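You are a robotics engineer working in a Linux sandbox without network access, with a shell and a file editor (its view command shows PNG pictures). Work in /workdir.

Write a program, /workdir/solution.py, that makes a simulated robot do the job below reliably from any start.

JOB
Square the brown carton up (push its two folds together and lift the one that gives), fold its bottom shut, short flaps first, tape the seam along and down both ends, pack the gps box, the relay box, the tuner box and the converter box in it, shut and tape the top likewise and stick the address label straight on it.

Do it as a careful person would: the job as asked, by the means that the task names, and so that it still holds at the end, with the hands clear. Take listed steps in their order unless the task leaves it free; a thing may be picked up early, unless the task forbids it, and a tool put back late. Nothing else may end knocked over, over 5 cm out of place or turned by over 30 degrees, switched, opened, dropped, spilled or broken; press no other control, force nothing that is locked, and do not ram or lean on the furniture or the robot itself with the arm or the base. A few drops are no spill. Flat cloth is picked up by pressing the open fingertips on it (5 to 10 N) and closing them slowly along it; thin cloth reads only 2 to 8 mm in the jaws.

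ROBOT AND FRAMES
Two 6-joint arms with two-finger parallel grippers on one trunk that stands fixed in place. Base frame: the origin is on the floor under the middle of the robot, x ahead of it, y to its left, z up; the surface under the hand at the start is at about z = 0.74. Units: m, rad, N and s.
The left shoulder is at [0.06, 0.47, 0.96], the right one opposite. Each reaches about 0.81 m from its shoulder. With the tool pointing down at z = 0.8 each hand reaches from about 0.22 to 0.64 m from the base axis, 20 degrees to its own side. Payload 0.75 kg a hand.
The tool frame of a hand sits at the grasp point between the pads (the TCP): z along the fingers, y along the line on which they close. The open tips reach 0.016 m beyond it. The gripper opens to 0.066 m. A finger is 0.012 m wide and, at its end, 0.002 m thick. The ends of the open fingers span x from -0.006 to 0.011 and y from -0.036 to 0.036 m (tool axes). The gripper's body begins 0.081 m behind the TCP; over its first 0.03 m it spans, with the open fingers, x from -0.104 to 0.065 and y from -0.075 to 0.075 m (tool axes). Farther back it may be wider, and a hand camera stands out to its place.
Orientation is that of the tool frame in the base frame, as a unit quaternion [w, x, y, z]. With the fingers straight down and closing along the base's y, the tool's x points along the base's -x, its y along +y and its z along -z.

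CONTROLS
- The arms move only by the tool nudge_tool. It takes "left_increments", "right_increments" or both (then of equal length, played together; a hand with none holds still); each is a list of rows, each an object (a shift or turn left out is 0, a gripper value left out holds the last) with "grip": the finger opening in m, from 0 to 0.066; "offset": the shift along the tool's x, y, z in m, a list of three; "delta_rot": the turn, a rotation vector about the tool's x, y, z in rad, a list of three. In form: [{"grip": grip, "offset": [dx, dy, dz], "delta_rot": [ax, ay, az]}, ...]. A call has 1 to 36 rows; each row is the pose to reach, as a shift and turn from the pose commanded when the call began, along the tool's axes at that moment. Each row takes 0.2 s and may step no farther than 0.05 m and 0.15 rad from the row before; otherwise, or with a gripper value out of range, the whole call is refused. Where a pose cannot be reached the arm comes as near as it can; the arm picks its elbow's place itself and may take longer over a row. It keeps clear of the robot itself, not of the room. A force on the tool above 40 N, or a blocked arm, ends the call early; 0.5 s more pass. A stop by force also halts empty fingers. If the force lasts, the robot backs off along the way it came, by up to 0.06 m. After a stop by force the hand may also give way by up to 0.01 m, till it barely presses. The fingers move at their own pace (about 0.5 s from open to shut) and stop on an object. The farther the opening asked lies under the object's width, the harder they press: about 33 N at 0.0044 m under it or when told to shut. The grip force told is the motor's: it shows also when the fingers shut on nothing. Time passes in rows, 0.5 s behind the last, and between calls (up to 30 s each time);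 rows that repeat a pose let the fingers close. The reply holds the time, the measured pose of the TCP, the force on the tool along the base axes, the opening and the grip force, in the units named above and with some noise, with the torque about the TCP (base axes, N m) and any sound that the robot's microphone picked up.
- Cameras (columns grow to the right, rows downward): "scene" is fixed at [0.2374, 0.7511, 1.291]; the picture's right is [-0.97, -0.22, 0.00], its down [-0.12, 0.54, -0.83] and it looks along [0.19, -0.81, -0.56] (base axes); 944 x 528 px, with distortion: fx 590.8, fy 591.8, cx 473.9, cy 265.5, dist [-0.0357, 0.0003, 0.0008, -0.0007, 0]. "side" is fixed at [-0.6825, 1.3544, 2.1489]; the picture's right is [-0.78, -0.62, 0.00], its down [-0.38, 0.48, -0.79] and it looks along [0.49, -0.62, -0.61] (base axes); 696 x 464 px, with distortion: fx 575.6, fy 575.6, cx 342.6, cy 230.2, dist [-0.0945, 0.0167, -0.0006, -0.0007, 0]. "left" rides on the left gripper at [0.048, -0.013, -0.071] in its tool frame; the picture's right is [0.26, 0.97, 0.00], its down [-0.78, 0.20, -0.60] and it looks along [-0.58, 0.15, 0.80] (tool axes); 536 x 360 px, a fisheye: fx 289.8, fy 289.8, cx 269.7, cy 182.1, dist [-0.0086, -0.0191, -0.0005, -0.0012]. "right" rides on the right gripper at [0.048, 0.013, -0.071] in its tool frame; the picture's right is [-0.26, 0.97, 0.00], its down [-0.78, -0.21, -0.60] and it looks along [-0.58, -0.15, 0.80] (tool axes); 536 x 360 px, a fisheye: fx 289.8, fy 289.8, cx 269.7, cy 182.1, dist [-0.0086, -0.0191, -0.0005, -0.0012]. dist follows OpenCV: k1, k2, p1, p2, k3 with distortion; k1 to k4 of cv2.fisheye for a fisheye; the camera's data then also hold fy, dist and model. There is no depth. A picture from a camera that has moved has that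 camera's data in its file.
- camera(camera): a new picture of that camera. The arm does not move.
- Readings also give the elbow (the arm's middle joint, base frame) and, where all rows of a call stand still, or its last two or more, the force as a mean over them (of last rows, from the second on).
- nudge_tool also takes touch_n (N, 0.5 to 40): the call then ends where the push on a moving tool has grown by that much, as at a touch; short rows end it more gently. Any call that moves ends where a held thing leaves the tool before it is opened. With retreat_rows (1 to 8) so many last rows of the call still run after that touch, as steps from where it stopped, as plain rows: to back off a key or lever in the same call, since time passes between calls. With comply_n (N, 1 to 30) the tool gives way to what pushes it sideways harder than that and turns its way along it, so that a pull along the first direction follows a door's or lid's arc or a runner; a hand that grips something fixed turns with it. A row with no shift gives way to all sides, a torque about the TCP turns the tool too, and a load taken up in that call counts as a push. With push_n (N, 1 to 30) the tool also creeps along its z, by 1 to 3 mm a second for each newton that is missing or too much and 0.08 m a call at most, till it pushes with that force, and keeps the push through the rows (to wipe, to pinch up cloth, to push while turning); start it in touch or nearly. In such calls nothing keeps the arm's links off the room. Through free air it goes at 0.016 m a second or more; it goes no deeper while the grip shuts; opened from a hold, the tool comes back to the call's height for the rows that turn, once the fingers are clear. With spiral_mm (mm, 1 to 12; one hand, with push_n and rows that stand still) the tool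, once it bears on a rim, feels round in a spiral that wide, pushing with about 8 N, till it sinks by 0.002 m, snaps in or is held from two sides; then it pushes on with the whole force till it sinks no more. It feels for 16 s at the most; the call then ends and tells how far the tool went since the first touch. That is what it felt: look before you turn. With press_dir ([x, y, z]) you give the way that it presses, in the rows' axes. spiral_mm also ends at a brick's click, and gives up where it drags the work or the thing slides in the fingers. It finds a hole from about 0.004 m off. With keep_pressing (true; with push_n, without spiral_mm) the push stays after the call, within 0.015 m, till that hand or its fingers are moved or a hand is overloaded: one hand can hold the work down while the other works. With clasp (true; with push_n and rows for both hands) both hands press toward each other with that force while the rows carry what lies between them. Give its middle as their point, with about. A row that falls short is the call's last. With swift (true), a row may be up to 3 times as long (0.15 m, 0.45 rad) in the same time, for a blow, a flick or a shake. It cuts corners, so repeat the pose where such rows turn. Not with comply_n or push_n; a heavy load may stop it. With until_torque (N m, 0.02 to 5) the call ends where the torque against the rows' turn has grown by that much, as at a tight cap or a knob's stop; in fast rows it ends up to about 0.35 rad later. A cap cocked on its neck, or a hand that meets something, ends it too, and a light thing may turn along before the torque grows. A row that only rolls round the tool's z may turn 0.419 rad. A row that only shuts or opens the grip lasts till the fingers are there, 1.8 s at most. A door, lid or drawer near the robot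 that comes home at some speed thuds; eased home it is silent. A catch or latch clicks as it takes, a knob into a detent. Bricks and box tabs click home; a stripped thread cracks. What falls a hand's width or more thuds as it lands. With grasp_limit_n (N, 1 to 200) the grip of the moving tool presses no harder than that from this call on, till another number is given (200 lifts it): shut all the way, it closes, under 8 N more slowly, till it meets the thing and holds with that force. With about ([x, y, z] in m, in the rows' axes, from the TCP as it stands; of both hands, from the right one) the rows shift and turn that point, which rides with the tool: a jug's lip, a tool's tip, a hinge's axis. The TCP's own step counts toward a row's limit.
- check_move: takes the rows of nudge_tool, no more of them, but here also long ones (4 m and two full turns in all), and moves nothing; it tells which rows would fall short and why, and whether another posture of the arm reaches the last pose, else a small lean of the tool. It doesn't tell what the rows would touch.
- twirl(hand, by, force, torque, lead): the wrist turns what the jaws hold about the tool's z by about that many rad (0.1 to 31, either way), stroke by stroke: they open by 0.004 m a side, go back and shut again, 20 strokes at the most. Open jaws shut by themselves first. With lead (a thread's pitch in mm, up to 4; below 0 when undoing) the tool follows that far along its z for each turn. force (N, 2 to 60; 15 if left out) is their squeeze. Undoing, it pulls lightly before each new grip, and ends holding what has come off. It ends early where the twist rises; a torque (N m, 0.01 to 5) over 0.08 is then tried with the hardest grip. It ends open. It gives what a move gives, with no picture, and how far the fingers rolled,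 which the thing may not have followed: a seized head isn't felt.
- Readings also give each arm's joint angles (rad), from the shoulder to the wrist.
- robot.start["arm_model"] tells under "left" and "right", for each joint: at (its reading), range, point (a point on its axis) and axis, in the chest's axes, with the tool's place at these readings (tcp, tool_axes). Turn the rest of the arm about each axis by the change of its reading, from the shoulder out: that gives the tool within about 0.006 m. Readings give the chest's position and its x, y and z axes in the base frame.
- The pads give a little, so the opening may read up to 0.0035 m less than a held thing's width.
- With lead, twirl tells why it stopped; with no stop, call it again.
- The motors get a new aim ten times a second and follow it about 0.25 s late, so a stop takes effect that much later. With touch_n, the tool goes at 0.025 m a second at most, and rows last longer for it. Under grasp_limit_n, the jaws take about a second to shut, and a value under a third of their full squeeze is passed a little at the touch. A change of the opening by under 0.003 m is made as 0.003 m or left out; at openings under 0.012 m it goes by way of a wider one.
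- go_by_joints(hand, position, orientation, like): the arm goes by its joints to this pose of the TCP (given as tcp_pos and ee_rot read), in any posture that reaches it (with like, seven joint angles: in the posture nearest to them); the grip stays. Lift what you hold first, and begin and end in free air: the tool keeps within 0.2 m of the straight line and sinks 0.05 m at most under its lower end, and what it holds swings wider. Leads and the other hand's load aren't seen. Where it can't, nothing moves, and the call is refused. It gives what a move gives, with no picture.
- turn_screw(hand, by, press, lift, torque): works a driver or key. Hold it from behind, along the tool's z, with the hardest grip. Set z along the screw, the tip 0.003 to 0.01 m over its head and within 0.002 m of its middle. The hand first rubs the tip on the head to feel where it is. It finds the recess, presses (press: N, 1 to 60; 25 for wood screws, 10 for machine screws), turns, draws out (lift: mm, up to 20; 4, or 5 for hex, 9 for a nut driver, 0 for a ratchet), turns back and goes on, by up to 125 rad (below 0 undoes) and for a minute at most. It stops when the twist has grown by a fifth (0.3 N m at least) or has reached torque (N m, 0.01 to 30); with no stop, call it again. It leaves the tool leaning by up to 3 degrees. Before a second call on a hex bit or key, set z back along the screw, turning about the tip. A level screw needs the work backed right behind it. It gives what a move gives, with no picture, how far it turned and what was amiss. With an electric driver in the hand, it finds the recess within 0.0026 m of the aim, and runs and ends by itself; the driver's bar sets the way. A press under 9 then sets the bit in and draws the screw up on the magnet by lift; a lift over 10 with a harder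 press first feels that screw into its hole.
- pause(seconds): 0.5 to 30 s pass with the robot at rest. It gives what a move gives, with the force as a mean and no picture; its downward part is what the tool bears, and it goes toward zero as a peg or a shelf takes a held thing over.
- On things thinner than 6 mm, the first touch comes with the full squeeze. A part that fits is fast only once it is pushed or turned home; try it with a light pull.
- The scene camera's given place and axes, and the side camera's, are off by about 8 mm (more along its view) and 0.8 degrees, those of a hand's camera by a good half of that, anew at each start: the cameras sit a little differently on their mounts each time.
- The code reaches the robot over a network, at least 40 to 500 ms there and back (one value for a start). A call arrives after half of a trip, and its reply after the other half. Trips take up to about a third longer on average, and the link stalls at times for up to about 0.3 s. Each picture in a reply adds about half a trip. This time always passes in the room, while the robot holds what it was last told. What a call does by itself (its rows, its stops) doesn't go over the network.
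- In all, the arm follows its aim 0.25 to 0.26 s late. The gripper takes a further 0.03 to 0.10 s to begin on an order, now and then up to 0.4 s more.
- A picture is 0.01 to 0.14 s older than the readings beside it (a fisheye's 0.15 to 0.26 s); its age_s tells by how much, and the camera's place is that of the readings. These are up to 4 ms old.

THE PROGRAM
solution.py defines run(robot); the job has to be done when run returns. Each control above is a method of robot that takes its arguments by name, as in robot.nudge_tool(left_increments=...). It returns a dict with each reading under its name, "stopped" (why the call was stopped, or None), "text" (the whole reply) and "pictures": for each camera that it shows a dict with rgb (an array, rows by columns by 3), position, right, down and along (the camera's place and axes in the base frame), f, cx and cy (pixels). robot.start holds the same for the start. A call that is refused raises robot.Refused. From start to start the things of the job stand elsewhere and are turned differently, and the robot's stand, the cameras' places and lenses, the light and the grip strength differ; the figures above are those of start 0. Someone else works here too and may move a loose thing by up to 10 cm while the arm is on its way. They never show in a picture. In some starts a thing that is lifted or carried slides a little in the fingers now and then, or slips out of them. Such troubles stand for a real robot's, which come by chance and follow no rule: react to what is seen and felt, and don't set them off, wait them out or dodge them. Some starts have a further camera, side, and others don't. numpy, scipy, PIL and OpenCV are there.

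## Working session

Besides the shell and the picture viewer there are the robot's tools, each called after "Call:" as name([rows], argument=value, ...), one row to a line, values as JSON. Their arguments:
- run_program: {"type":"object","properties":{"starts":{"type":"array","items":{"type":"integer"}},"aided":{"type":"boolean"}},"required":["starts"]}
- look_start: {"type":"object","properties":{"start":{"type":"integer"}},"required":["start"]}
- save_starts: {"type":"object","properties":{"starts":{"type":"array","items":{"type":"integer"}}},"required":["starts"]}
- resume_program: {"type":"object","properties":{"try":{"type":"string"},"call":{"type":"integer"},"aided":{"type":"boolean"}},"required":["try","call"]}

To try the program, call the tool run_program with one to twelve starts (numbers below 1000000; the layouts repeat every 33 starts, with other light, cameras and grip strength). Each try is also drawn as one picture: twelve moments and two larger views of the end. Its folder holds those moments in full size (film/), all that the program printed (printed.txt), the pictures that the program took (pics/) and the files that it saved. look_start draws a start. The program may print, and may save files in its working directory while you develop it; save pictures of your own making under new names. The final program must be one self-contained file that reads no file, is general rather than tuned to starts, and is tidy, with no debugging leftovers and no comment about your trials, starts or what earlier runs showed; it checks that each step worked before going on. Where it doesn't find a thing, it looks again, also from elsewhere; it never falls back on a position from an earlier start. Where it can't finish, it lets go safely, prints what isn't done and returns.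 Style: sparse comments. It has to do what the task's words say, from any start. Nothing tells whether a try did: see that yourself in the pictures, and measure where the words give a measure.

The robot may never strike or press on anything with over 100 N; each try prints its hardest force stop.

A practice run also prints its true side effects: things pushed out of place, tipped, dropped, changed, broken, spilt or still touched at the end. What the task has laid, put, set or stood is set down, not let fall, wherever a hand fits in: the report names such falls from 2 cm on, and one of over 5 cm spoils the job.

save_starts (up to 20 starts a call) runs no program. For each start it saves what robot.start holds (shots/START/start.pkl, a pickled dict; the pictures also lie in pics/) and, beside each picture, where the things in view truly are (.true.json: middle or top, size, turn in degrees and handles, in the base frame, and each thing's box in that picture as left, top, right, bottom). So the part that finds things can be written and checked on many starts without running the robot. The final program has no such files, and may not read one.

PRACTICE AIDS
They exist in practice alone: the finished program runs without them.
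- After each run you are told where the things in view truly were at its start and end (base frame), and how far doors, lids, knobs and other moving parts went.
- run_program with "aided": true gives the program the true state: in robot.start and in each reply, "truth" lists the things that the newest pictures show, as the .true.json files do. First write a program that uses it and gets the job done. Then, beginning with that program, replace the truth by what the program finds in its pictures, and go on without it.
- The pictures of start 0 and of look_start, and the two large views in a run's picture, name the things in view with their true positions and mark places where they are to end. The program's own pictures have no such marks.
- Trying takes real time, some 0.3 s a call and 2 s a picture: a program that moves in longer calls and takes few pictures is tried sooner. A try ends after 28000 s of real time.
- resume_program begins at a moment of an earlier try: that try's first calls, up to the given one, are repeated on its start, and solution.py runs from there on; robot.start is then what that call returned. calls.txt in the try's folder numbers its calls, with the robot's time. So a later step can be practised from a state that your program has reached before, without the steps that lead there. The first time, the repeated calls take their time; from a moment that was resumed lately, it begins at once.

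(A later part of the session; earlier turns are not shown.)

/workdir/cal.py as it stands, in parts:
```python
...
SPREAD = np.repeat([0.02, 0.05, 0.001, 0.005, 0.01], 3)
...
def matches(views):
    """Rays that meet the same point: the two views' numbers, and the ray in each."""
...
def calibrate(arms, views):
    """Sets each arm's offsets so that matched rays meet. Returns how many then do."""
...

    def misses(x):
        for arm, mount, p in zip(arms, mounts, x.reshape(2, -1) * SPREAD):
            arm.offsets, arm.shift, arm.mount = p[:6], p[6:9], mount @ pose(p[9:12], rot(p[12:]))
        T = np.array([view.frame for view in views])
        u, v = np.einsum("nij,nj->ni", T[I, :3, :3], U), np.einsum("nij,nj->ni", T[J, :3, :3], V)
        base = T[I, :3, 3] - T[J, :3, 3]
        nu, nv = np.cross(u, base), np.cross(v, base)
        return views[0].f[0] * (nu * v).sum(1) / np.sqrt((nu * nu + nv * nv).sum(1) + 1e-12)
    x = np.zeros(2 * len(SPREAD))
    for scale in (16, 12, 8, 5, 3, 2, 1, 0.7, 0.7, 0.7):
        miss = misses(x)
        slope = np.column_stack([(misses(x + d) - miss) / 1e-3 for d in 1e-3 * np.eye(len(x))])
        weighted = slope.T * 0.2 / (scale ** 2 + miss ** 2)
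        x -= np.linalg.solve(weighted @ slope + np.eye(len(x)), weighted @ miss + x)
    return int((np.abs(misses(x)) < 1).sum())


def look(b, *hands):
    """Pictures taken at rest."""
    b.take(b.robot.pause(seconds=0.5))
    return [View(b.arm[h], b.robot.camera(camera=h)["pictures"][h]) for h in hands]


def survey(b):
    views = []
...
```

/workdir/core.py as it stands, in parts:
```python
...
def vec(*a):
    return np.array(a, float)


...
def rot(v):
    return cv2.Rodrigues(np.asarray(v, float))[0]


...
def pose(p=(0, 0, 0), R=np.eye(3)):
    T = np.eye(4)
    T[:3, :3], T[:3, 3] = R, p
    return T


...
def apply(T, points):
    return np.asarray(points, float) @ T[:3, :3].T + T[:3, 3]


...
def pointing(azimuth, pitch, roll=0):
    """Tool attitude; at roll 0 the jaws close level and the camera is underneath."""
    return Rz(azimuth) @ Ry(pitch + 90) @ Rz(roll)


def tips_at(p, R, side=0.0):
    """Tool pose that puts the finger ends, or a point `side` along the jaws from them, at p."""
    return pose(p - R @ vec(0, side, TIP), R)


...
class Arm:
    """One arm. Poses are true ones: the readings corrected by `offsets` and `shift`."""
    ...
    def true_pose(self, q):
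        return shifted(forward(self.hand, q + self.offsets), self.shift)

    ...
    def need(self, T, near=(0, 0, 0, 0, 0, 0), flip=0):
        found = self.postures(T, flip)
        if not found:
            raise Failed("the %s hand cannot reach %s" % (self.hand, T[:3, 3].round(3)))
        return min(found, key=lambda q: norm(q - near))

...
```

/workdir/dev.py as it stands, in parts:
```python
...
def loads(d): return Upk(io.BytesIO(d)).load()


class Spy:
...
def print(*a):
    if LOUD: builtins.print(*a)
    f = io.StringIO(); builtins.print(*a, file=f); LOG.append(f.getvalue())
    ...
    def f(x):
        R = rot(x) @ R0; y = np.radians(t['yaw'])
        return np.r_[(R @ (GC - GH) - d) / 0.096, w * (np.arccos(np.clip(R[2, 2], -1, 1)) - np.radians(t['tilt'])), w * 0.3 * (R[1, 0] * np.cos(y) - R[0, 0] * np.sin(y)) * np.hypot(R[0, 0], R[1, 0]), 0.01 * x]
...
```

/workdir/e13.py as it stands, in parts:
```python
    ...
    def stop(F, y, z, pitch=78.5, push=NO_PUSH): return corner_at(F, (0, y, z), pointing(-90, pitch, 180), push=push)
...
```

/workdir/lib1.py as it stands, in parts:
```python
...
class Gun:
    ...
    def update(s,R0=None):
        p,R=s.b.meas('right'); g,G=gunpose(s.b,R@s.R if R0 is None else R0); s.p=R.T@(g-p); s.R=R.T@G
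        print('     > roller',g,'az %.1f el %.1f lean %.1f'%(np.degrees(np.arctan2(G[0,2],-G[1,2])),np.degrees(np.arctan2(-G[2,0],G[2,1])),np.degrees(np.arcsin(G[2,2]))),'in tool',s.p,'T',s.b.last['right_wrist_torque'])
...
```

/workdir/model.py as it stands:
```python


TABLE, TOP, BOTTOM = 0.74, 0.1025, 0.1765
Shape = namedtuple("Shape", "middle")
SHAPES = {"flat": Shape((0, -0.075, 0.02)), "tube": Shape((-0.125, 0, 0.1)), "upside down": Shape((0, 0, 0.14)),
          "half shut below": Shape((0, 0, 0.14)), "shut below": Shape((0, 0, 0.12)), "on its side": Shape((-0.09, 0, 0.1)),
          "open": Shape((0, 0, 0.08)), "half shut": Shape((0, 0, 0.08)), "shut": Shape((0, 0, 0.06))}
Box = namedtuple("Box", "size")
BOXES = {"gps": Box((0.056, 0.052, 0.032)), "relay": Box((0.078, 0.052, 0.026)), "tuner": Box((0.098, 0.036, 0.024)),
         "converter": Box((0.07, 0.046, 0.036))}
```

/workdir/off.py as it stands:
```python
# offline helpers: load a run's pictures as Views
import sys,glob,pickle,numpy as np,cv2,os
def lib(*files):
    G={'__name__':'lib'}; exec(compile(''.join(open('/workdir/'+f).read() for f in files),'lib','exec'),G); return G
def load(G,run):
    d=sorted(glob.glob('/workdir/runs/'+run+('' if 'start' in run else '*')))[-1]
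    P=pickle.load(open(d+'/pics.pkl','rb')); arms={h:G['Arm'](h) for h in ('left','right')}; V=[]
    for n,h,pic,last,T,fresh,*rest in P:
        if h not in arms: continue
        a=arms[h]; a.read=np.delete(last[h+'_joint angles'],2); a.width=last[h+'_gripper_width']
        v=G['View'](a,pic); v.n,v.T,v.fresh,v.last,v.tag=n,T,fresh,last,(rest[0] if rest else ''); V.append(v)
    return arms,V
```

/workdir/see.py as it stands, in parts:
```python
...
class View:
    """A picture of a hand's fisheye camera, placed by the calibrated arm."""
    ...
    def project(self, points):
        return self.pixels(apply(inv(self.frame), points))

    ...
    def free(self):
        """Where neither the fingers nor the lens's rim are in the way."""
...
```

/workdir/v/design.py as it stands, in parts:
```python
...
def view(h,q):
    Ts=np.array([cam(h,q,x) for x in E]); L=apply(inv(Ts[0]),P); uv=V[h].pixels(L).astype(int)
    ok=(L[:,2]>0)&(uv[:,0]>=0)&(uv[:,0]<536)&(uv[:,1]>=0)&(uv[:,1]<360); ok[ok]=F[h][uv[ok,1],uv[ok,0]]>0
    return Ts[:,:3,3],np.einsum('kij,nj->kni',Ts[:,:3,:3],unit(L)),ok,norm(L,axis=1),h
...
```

View /workdir/v/a.png

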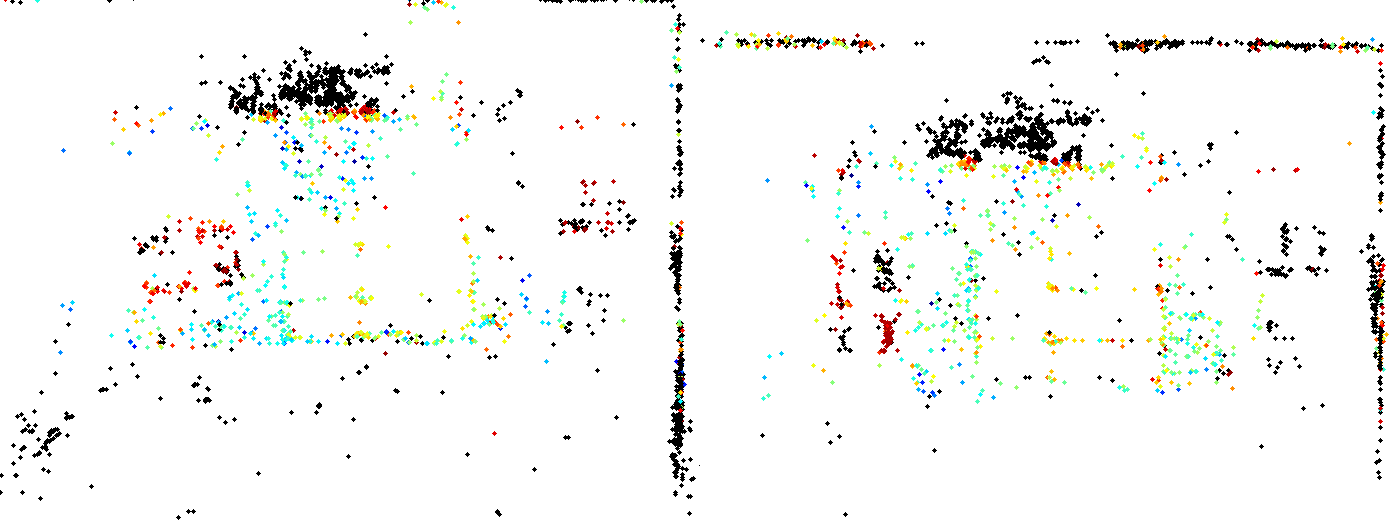

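```bash
cd /workdir && python3 - <<'E'
s=open('cal.py').read()
old=s[s.index("    def misses(x):"):s.index("def look(b")]
new='''    def misses(x):
        """In pixels, how far the rays pass each other; and how high above the table they do."""
        for arm, mount, p in zip(arms, mounts, x.reshape(2, -1) * SPREAD):
            arm.offsets, arm.shift, arm.mount = p[:6], p[6:9], mount @ pose(p[9:12], rot(p[12:]))
        T = np.array([view.frame for view in views])
        u, v = np.einsum("nij,nj->ni", T[I, :3, :3], U), np.einsum("nij,nj->ni", T[J, :3, :3], V)
        base, across = T[I, :3, 3] - T[J, :3, 3], np.cross(u, v)
        nu, nv = np.cross(u, base), np.cross(v, base)
        depth = (nv * across).sum(1) / (across * across + 1e-9).sum(1)
        height = T[I, 2, 3] + depth * u[:, 2] - TABLE
        return views[0].f[0] * np.array([(nu * v).sum(1) / np.sqrt((nu * nu + nv * nv).sum(1) + 1e-12),
                                         height * norm(across, axis=1) / np.abs(T[I, 2, 3] - TABLE)]), height
    x = np.zeros(2 * len(SPREAD))
    for scale, band in zip((16, 12, 8, 5, 3, 2, 1, *[0.7] * 7), (*[1e-6] * 8, 0.008, 0.006, 0.005, 0.004, 0.003, 0.003)):
        miss, height = misses(x)
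        slope = np.column_stack([(misses(x + d)[0] - miss).ravel() / 1e-3 for d in 1e-3 * np.eye(len(x))])
        weight = 0.2 / (scale ** 2 + miss[0] ** 2)
        weighted = slope.T * np.r_[weight, ONTABLE * weight * np.exp(-0.5 * (height / band) ** 2) / (1 + miss[1] ** 2)]
        x -= np.linalg.solve(weighted @ slope + np.eye(len(x)), weighted @ miss.ravel() + x)
    return int((np.abs(misses(x)[0][0]) < 1).sum())


ONTABLE = 1
'''
open('cal.py','w').write(s.replace(old,new))
E
cat > zc.py <<'E'
import off,sys,glob,builtins,time
G=off.lib('core.py','dev.py','see.py','cal.py','model.py'); globals().update({k:v for k,v in G.items() if k[:2]!='__'}); print=builtins.print
NOM={'left':None}
st=pickle.load(open('shots/1/start.pkl','rb'))
def nominal(h):
    a=Arm(h); a.read=np.delete(st[h+'_joint angles'],2); a.width=0.066; View(a,st['pictures'][h]); return a.mount
for r in sys.argv[1:]:
    F=loads(open('runs/%s/finds.pkl'%r,'rb').read())
    views=[f for f in F if f[0]=='gun'][0][1]; arms=[views[0].arm,views[1].arm]
    M=matches(views); G['matches']=lambda v:M; I,J,U,V=M
    tips=[corner for corner in (tips_at(vec(.445,.14,.745),pointing(-90,78,180)),tips_at(vec(.445,-.23,.745),pointing(90,78,180)))]
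    qs=[a.need(T) for a,T in zip(arms,tips)]
    for w in (0,0.3,1,3):
        G['ONTABLE']=w
        for a in arms: a.mount=nominal(a.hand)
        t0=time.time(); n=calibrate(arms,views)
        T=np.array([v.frame for v in views])
        u,v=np.einsum('nij,nj->ni',T[I,:3,:3],U),np.einsum('nij,nj->ni',T[J,:3,:3],V); a,c=T[I,:3,3],T[J,:3,3]
        N=np.cross(u,v); s=(np.cross(c-a,v)*N).sum(1)/(N*N).sum(1); t=(np.cross(c-a,u)*N).sum(1)/(N*N).sum(1)
        P,Q=a+s[:,None]*u,c+t[:,None]*v; ok=(norm(P-Q,axis=1)<0.001)&(norm(N,axis=1)>0.15)&(np.abs(P[:,2]-0.74)<0.03)
        P=(P+Q)[ok]/2; h,e=np.histogram(P[:,2]-0.74,np.arange(-0.012,0.019,0.002))
        print(r,w,n,h,*[((a.true_pose(q)-T)[:3,3]*1000).round(1) for a,q,T in zip(arms,qs,tips)],'%.1fs'%(time.time()-t0))
    G['matches']=matches
E
python3 zc.py 124_start9 124_start6 124_start10 121_start1 121_start2 121_start5 121_start7 121_start8
```

```text
124_start9 0 4406 [19 31 38 43 39 29 42 29 66 49 34 32 13 10 24] [-0.1  0.1  0.1] [-0.1 -0.  -0.1] 0.7s
124_start9 0.3 4406 [22 32 36 41 43 26 39 31 68 43 36 25 14 12 23] [-0.1  0.2  0. ] [-0.2 -0.1 -0.2] 0.7s
124_start9 1 4402 [25 30 35 45 41 27 35 37 65 39 35 22 13 13 24] [-0.1  0.4 -0.2] [-0.2 -0.3 -0.4] 0.7s
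124_start9 3 4392 [18 38 27 48 38 31 35 44 43 42 33 21 14 17 18] [-0.3  1.   0.1] [-0.5 -0.6 -0.1] 0.7s
124_start6 0 4985 [ 9 24 29 56 70 55 40 50 44 40 59 62 49 40 33] [-0.1 -0.1 -0.2] [-0. -0. -0.] 0.8s
124_start6 0.3 4988 [10 12 33 60 48 75 38 48 45 40 51 65 49 47 34] [-0.1 -0.2  0.3] [-0.   0.   0.4] 0.8s
124_start6 1 4987 [14  7 34 47 53 73 46 44 46 34 49 68 46 50 32] [-0.1 -0.3  0.7] [0.  0.1 0.7] 0.8s
124_start6 3 4988 [15  7 29 45 56 68 53 43 49 36 39 69 41 54 43] [-0.  -0.6  0.8] [0.1 0.2 0.7] 0.8s
124_start10 0 4346 [12 15 25 27 28 43 38 32 33 32 49 42 35 37 36] [-0.  -0.   0.1] [ 0.   0.1 -0. ] 0.7s
124_start10 0.3 4343 [11 15 25 27 29 42 38 31 34 32 47 43 38 33 38] [-0.  -0.1  0.2] [0.  0.1 0.1] 0.8s
124_start10 1 4340 [11 15 25 28 28 44 40 30 31 33 45 41 38 33 38] [-0.  -0.1  0.2] [0.  0.1 0.1] 0.7s
124_start10 3 4338 [10 17 22 29 33 44 39 28 32 41 40 45 39 28 37] [-0.  -0.3  0.2] [-0.   0.1  0.1] 0.8s
121_start1 0 3712 [ 3  6  9 19 23 35 53 54 51 40 29 34 34 42 24] [0.  0.1 0.1] [0.  0.1 0.1] 0.7s
121_start1 0.3 3712 [ 3  6 13 16 27 37 61 50 50 38 28 33 39 34 21] [ 0.   0.1 -0.3] [ 0.   0.1 -0.4] 0.7s
121_start1 1 3713 [ 4  6 14 22 27 46 55 47 44 39 31 32 44 31 19] [-0.   0.1 -1. ] [-0.   0.1 -0.9] 0.7s
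121_start1 3 3718 [ 6  7 15 23 34 46 61 42 44 31 37 37 38 28 23] [-0.2 -0.1 -1.8] [-0.2  0.3 -1.5] 0.7s
121_start2 0 4319 [ 5  6  7 10 10 23 51 59 46 48 37 57 74 64 35] [0.  0.1 0.1] [0.  0.1 0.1] 0.7s
121_start2 0.3 4315 [ 3  9  8 11  9 30 68 52 41 44 48 59 78 45 29] [-0.   0.2 -0.7] [ 0.  -0.  -0.7] 0.7s
121_start2 1 4309 [ 6 10 11  9 21 45 63 52 38 41 51 72 64 35 27] [ 0.   0.4 -1.6] [ 0.1 -0.1 -1.6] 0.7s
121_start2 3 4309 [ 7  8 13  9 25 67 55 43 42 44 59 80 42 32 27] [ 0.   0.4 -2.4] [ 0.1  0.1 -2.5] 0.7s
121_start5 0 4229 [ 8  9 25 44 46 64 40 47 43 31 55 61 50 53 23] [-0.1 -0.   0.3] [-0.   0.  -0.1] 0.7s
121_start5 0.3 4229 [ 8  9 26 42 47 63 41 47 42 33 55 59 54 51 23] [-0.1 -0.   0.3] [-0.   0.  -0.1] 0.7s
121_start5 1 4228 [ 8 10 28 45 47 64 41 47 45 30 52 62 57 47 26] [-0.2 -0.   0.2] [-0.   0.1 -0.2] 0.7s
121_start5 3 4225 [ 7  9 29 43 47 64 44 41 44 32 52 65 55 46 23] [-0.2 -0.1 -0. ] [-0.1  0.2 -0.3] 0.7s
121_start7 0 4177 [11 14 19 51 42 31 27 29 34 55 90 56 23 11 18] [-0.2  0.   0.1] [-0.2 -0.1 -0. ] 0.7s
121_start7 0.3 4177 [11 13 19 52 38 38 26 31 29 60 87 56 24 13 19] [-0.2 -0.   0.2] [-0.2 -0.   0.1] 0.7s
121_start7 1 4180 [10 13 18 51 42 35 30 28 30 59 87 53 25 15 18] [-0.2 -0.   0.3] [-0.2  0.1  0.1] 0.7s
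121_start7 3 4177 [ 8 13 20 51 45 35 27 30 31 61 83 50 26 19 12] [-0.2  0.   0.1] [-0.1  0.3  0. ] 0.7s
121_start8 0 4793 [ 6  6 11 15 25 39 61 60 42 41 40 52 56 34 35] [ 0.1 -0.2 -0.4] [ 0.1 -0.1 -0.1] 0.8s
121_start8 0.3 4797 [ 5  5 14 14 27 46 61 59 46 37 37 60 54 33 34] [ 0.1 -0.2 -0.9] [ 0.1 -0.1 -0.6] 0.8s
121_start8 1 4794 [ 6  8 13 17 33 56 61 53 43 38 43 49 54 29 43] [ 0.1 -0.1 -1.5] [ 0.1 -0.1 -1.2] 0.7s
121_start8 3 4793 [ 6 11 14 24 35 56 60 48 48 36 45 54 44 34 52] [ 0.1 -0.2 -2.1] [ 0.1 -0.  -1.8] 0.7s
```

```bash
cd /workdir && cat > ol.py <<'E'
import off,sys,glob,builtins,time
G=off.lib('core.py','dev.py','see.py','cal.py','model.py'); globals().update({k:v for k,v in G.items() if k[:2]!='__'}); print=builtins.print
st=pickle.load(open('shots/1/start.pkl','rb'))
def nominal(h):
    a=Arm(h); a.read=np.delete(st[h+'_joint angles'],2); a.width=0.066; View(a,st['pictures'][h]); return a.mount
def finds(r): return loads(open('runs/%s/finds.pkl'%r,'rb').read())
def ortho(v,z=0.74,x=(0.2,0.8),y=(-0.55,0.55),res=0.001):
    X,Y=np.meshgrid(np.arange(x[1],x[0],-res),np.arange(y[1],y[0],-res),indexing='ij'); p=v.project(np.dstack([X,Y,X*0+z])).astype(np.float32)
    return cv2.remap(v.rgb,p,None,cv2.INTER_CUBIC),cv2.remap(v.free(),p,None,cv2.INTER_NEAREST)
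def sheet(ims,cols,name='v/a.png'):
    ims=list(ims)+[ims[0]*0]*(-len(ims)%cols); cv2.imwrite(name,np.vstack([np.hstack(ims[i:i+cols]) for i in range(0,len(ims),cols)])[...,::-1])
E
python3 - <<'E'
exec(open('/workdir/ol.py').read())
views=[f for f in finds('124_start9') if f[0]=='gun'][0][1]
sheet([cv2.resize(v.rgb,None,fx=0.6,fy=0.6,interpolation=cv2.INTER_AREA) for v in views],5)
E
```

```text
(no output)
```

View /workdir/v/a.png

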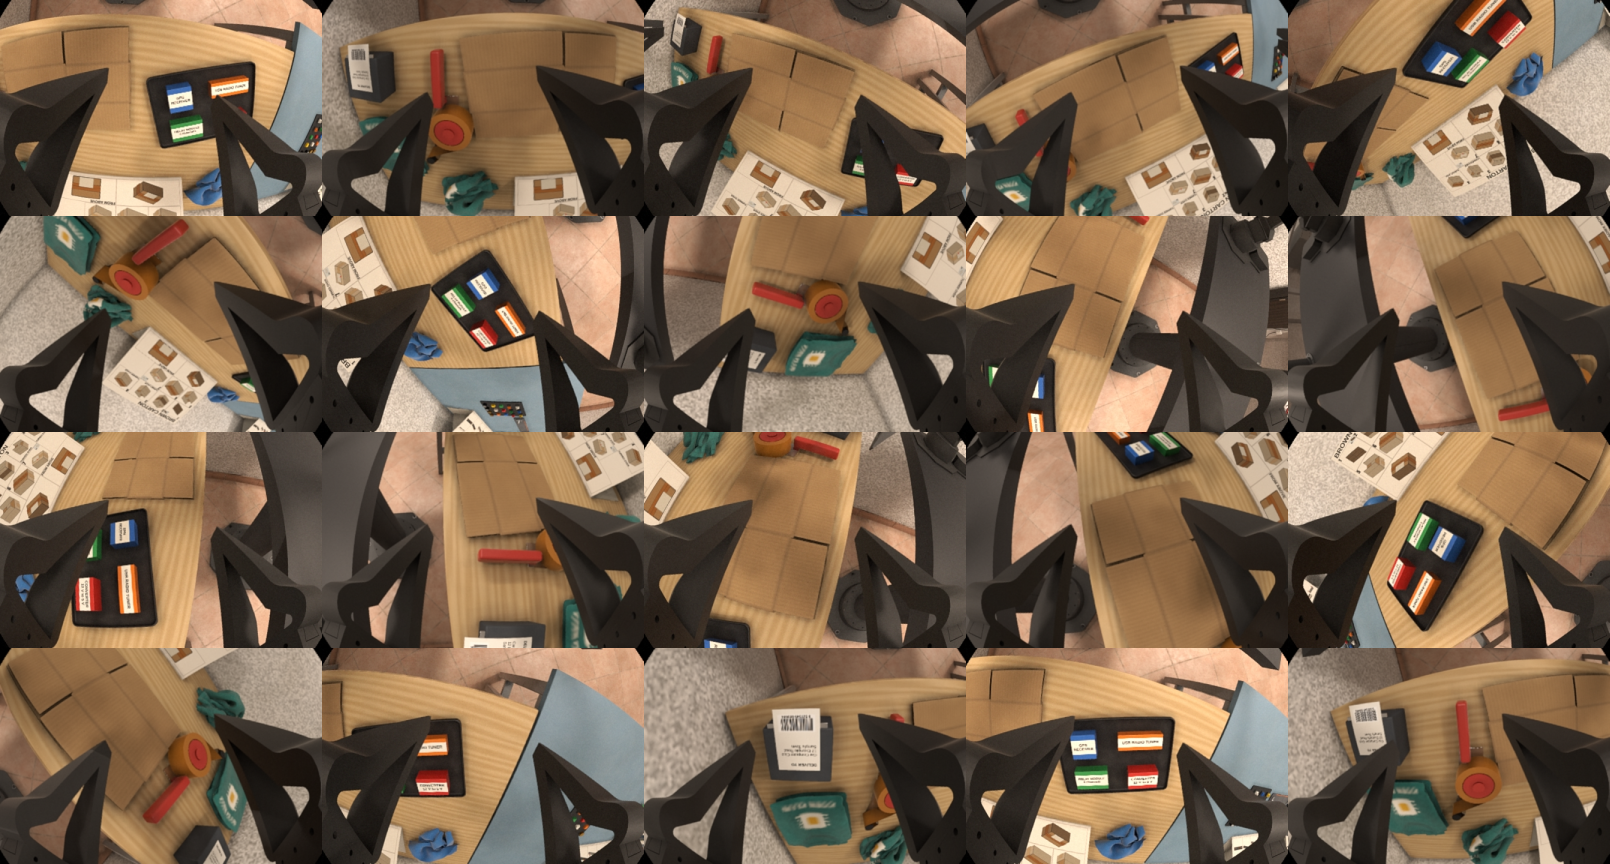

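```bash
cd /workdir && git init -q 2>/dev/null; git checkout cal.py 2>/dev/null; python3 - <<'E'
exec(open('/workdir/ol.py').read())
F=finds('121_start5'); ims=[]; seen=set()
for i,f in enumerate(F):
    if f[0]=='carton':
        print(i,len(f[1]),f[2][1],f[3][0],end=' | ')
        if len(f[1])<6 and f[3][0] not in seen:
            seen.add(f[3][0]); ims+=[cv2.resize(v.rgb,None,fx=0.75,fy=0.75,interpolation=cv2.INTER_AREA) for v in f[1]]
sheet(ims,4)
E
```

```text
13 20 ['flat'] flat | 15 2 ['flat'] flat | 17 2 ['flat'] flat | 19 2 ['flat'] flat | 21 2 ('tube', 'flat') tube | 23 2 ('upside down', 'tube') upside down | 25 2 ('half shut below', 'upside down') half shut below | 27 1 ('shut below',) shut below | 37 2 ('shut below', 'half shut below') shut below | 39 2 ('on its side', 'shut below') on its side | 41 2 ('open', 'on its side') open | 48 1 ('open',) open | 55 1 ('open',) open | 62 1 ('open',) open | 69 1 ('open',) open | 71 2 ('open',) open | 73 2 ('open',) open | 75 2 ('half shut', 'open') half shut | 77 1 ('shut',) shut | 87 2 ('shut', 'half shut') shut | 94 1 ('shut',) shut | 97 2 ('shut',) shut | 
```

View /workdir/v/a.png

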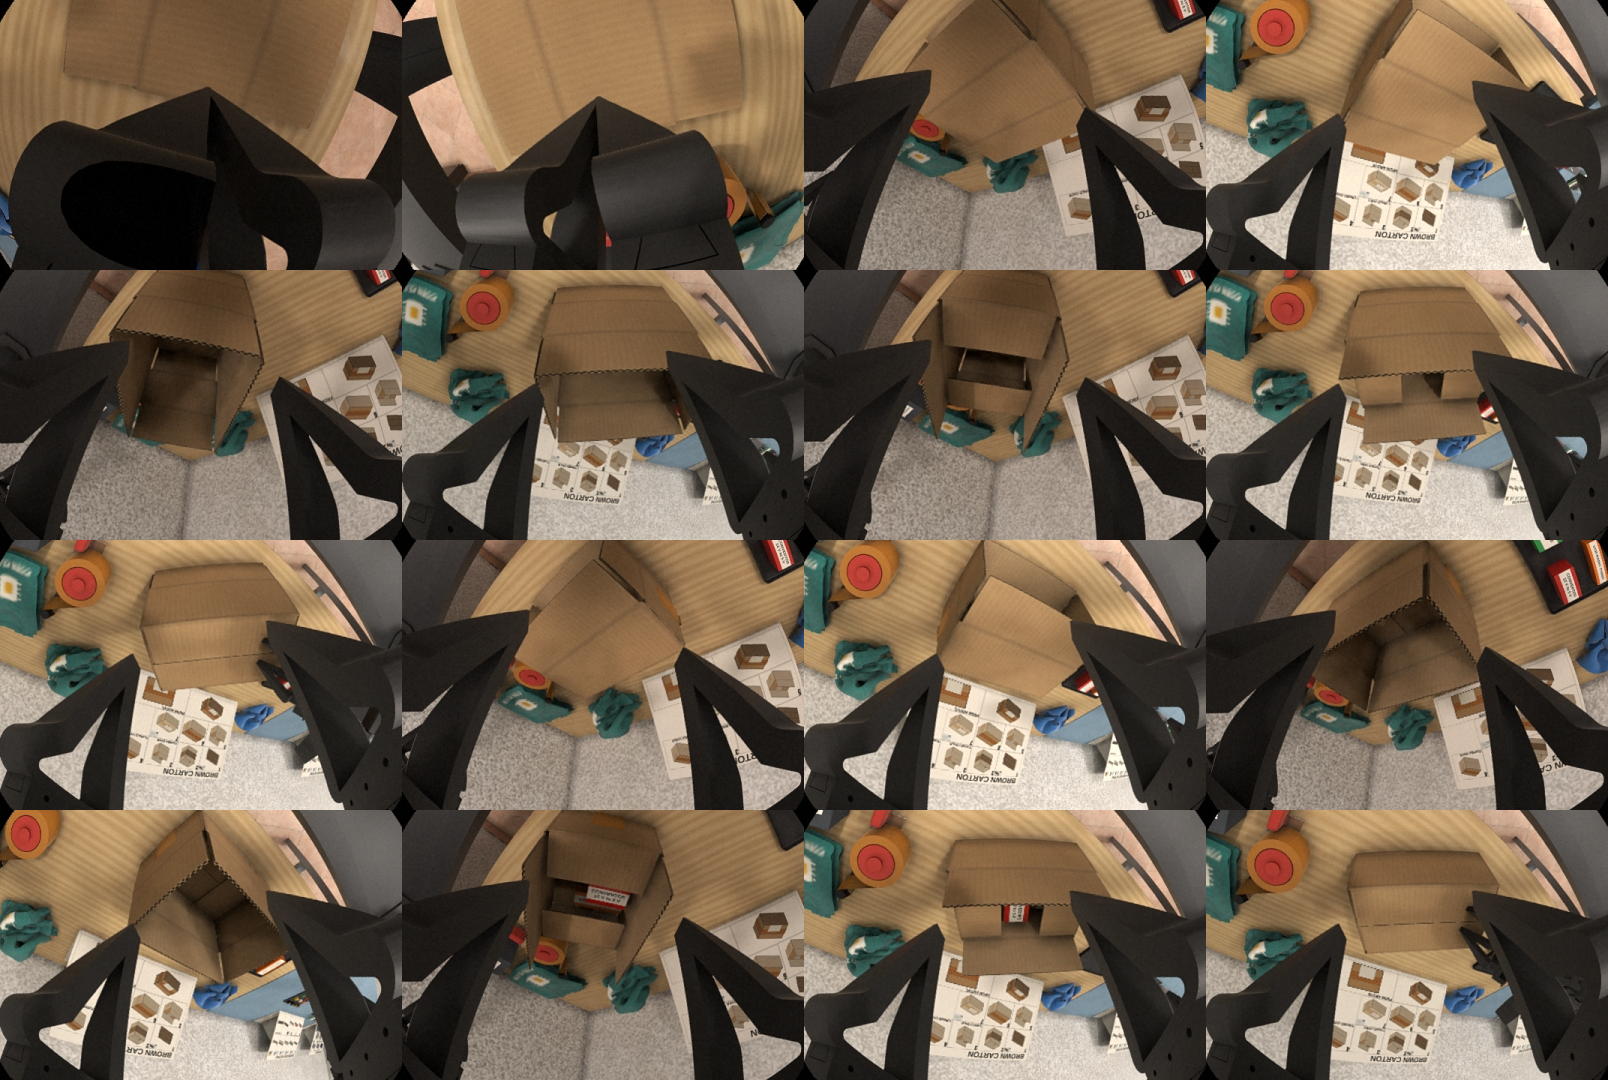

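```bash
cd /workdir && rm -rf .git; python3 - <<'E'
exec(open('/workdir/ol.py').read())
ims=[]
for r,ks in (('121_start5',(21,)),('121_start7',(13,)),('124_start9',(13,)),('121_start2',(13,)),('121_start8',(13,))):
    F=finds(r)
    for k in ks:
        f=[f for f in F[k:] if f[0]=='carton'][0]; v=f[1][1 if len(f[1])==2 else 3]
        L=np.log(cv2.GaussianBlur(v.rgb.astype(np.float32),(0,0),1.2)+4)
        a=2*L[...,1]-L[...,0]-L[...,2]; c=L[...,0]-L[...,2]
        g=lambda a,lo,hi:cv2.applyColorMap(np.uint8(np.clip((a-lo)/(hi-lo),0,1)*255),cv2.COLORMAP_TURBO)[...,::-1]
        ims+=[cv2.resize(i,None,fx=0.75,fy=0.75,interpolation=cv2.INTER_AREA) for i in (v.rgb,g(a,-0.1,0.45),g(c,0.2,1.2))]
sheet(ims,3)
E
```

```text
(no output)
```

View /workdir/v/a.png

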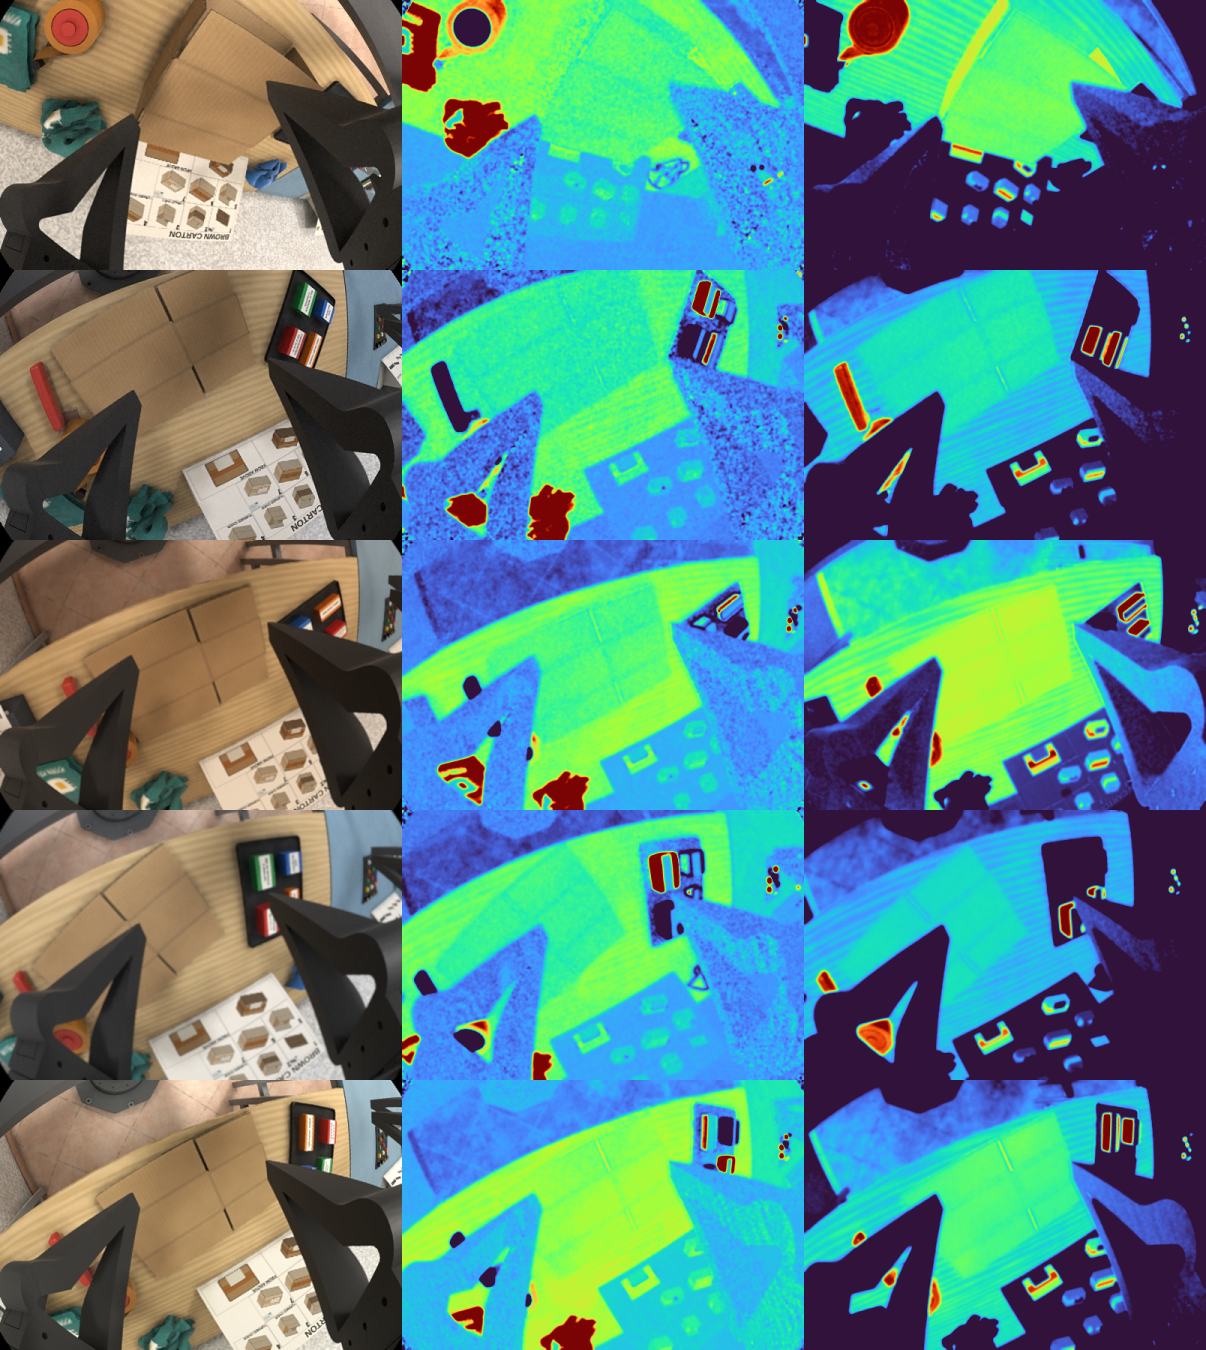

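```bash
cd /workdir && python3 - <<'E'
s=open('cal.py').read()
old=s[s.index("    def misses(x):"):s.index("def look(b")]
new='''    def misses(x):
        for arm, mount, p in zip(arms, mounts, x.reshape(2, -1) * SPREAD):
            arm.offsets, arm.shift, arm.mount = p[:6], p[6:9], mount @ pose(p[9:12], rot(p[12:]))
        T = np.array([view.frame for view in views])
        u, v = np.einsum("nij,nj->ni", T[I, :3, :3], U), np.einsum("nij,nj->ni", T[J, :3, :3], V)
        base = T[I, :3, 3] - T[J, :3, 3]
        nu, nv = np.cross(u, base), np.cross(v, base)
        return views[0].f[0] * (nu * v).sum(1) / np.sqrt((nu * nu + nv * nv).sum(1) + 1e-12)
    x = np.zeros(2 * len(SPREAD))
    for scale in (16, 12, 8, 5, 3, 2, 1, 0.7, 0.7, 0.7):
        miss = misses(x)
        slope = np.column_stack([(misses(x + d) - miss) / 1e-3 for d in 1e-3 * np.eye(len(x))])
        weighted = slope.T * 0.2 / (scale ** 2 + miss ** 2)
        x -= np.linalg.solve(weighted @ slope + np.eye(len(x)), weighted @ miss + x)
    return int((np.abs(misses(x)) < 1).sum())


'''
open('cal.py','w').write(s.replace(old,new))
E
python3 - <<'E'
exec(open('/workdir/ol.py').read())
# ortho pictures of things in their true frames
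def crop(v,F,z,x,y,res):
    X,Y=np.meshgrid(np.arange(x[1],x[0],-res),np.arange(y[1],y[0],-res),indexing='ij'); p=v.project(apply(F,np.dstack([X,Y,X*0+z]))).astype(np.float32)
    return cv2.remap(v.rgb,p,None,cv2.INTER_CUBIC).astype(float),cv2.remap(v.free(),p,None,cv2.INTER_NEAREST)
def mean(views,F,*a):
    c=[crop(v,F,*a) for v in views]; S=np.array([np.where(m[...,None]>0,i/np.median(i[m>0])*130,np.nan) for i,m in c if m.mean()>0.3]); return np.uint8(np.clip(np.nan_to_num(np.nanmedian(S,0)),0,255))
import warnings; warnings.simplefilter('ignore')
ims=[]
for r in ('121_start5','121_start1'):
    F=finds(r); f=[f for f in F if f[0]=='carton'][0]; im=mean(f[1],f[3][1],0.012,(-0.15,0.15),(-0.28,0.13),0.0005)
    im=np.uint8(np.clip((im-vec(*np.median(im,(0,1))))*3+128,0,255))
    for x in (-0.1255,0.1255,-0.0505,0.0505): cv2.line(im,(0,int((0.15-x)/0.0005)),(25,int((0.15-x)/0.0005)),(255,0,0))
    for y in (0.11,-0.04,-0.26): cv2.line(im,(int((0.13-y)/0.0005),0),(int((0.13-y)/0.0005),35),(255,0,0))
    ims.append(im)
sheet(ims,2)
E
```

```text
(no output)
```

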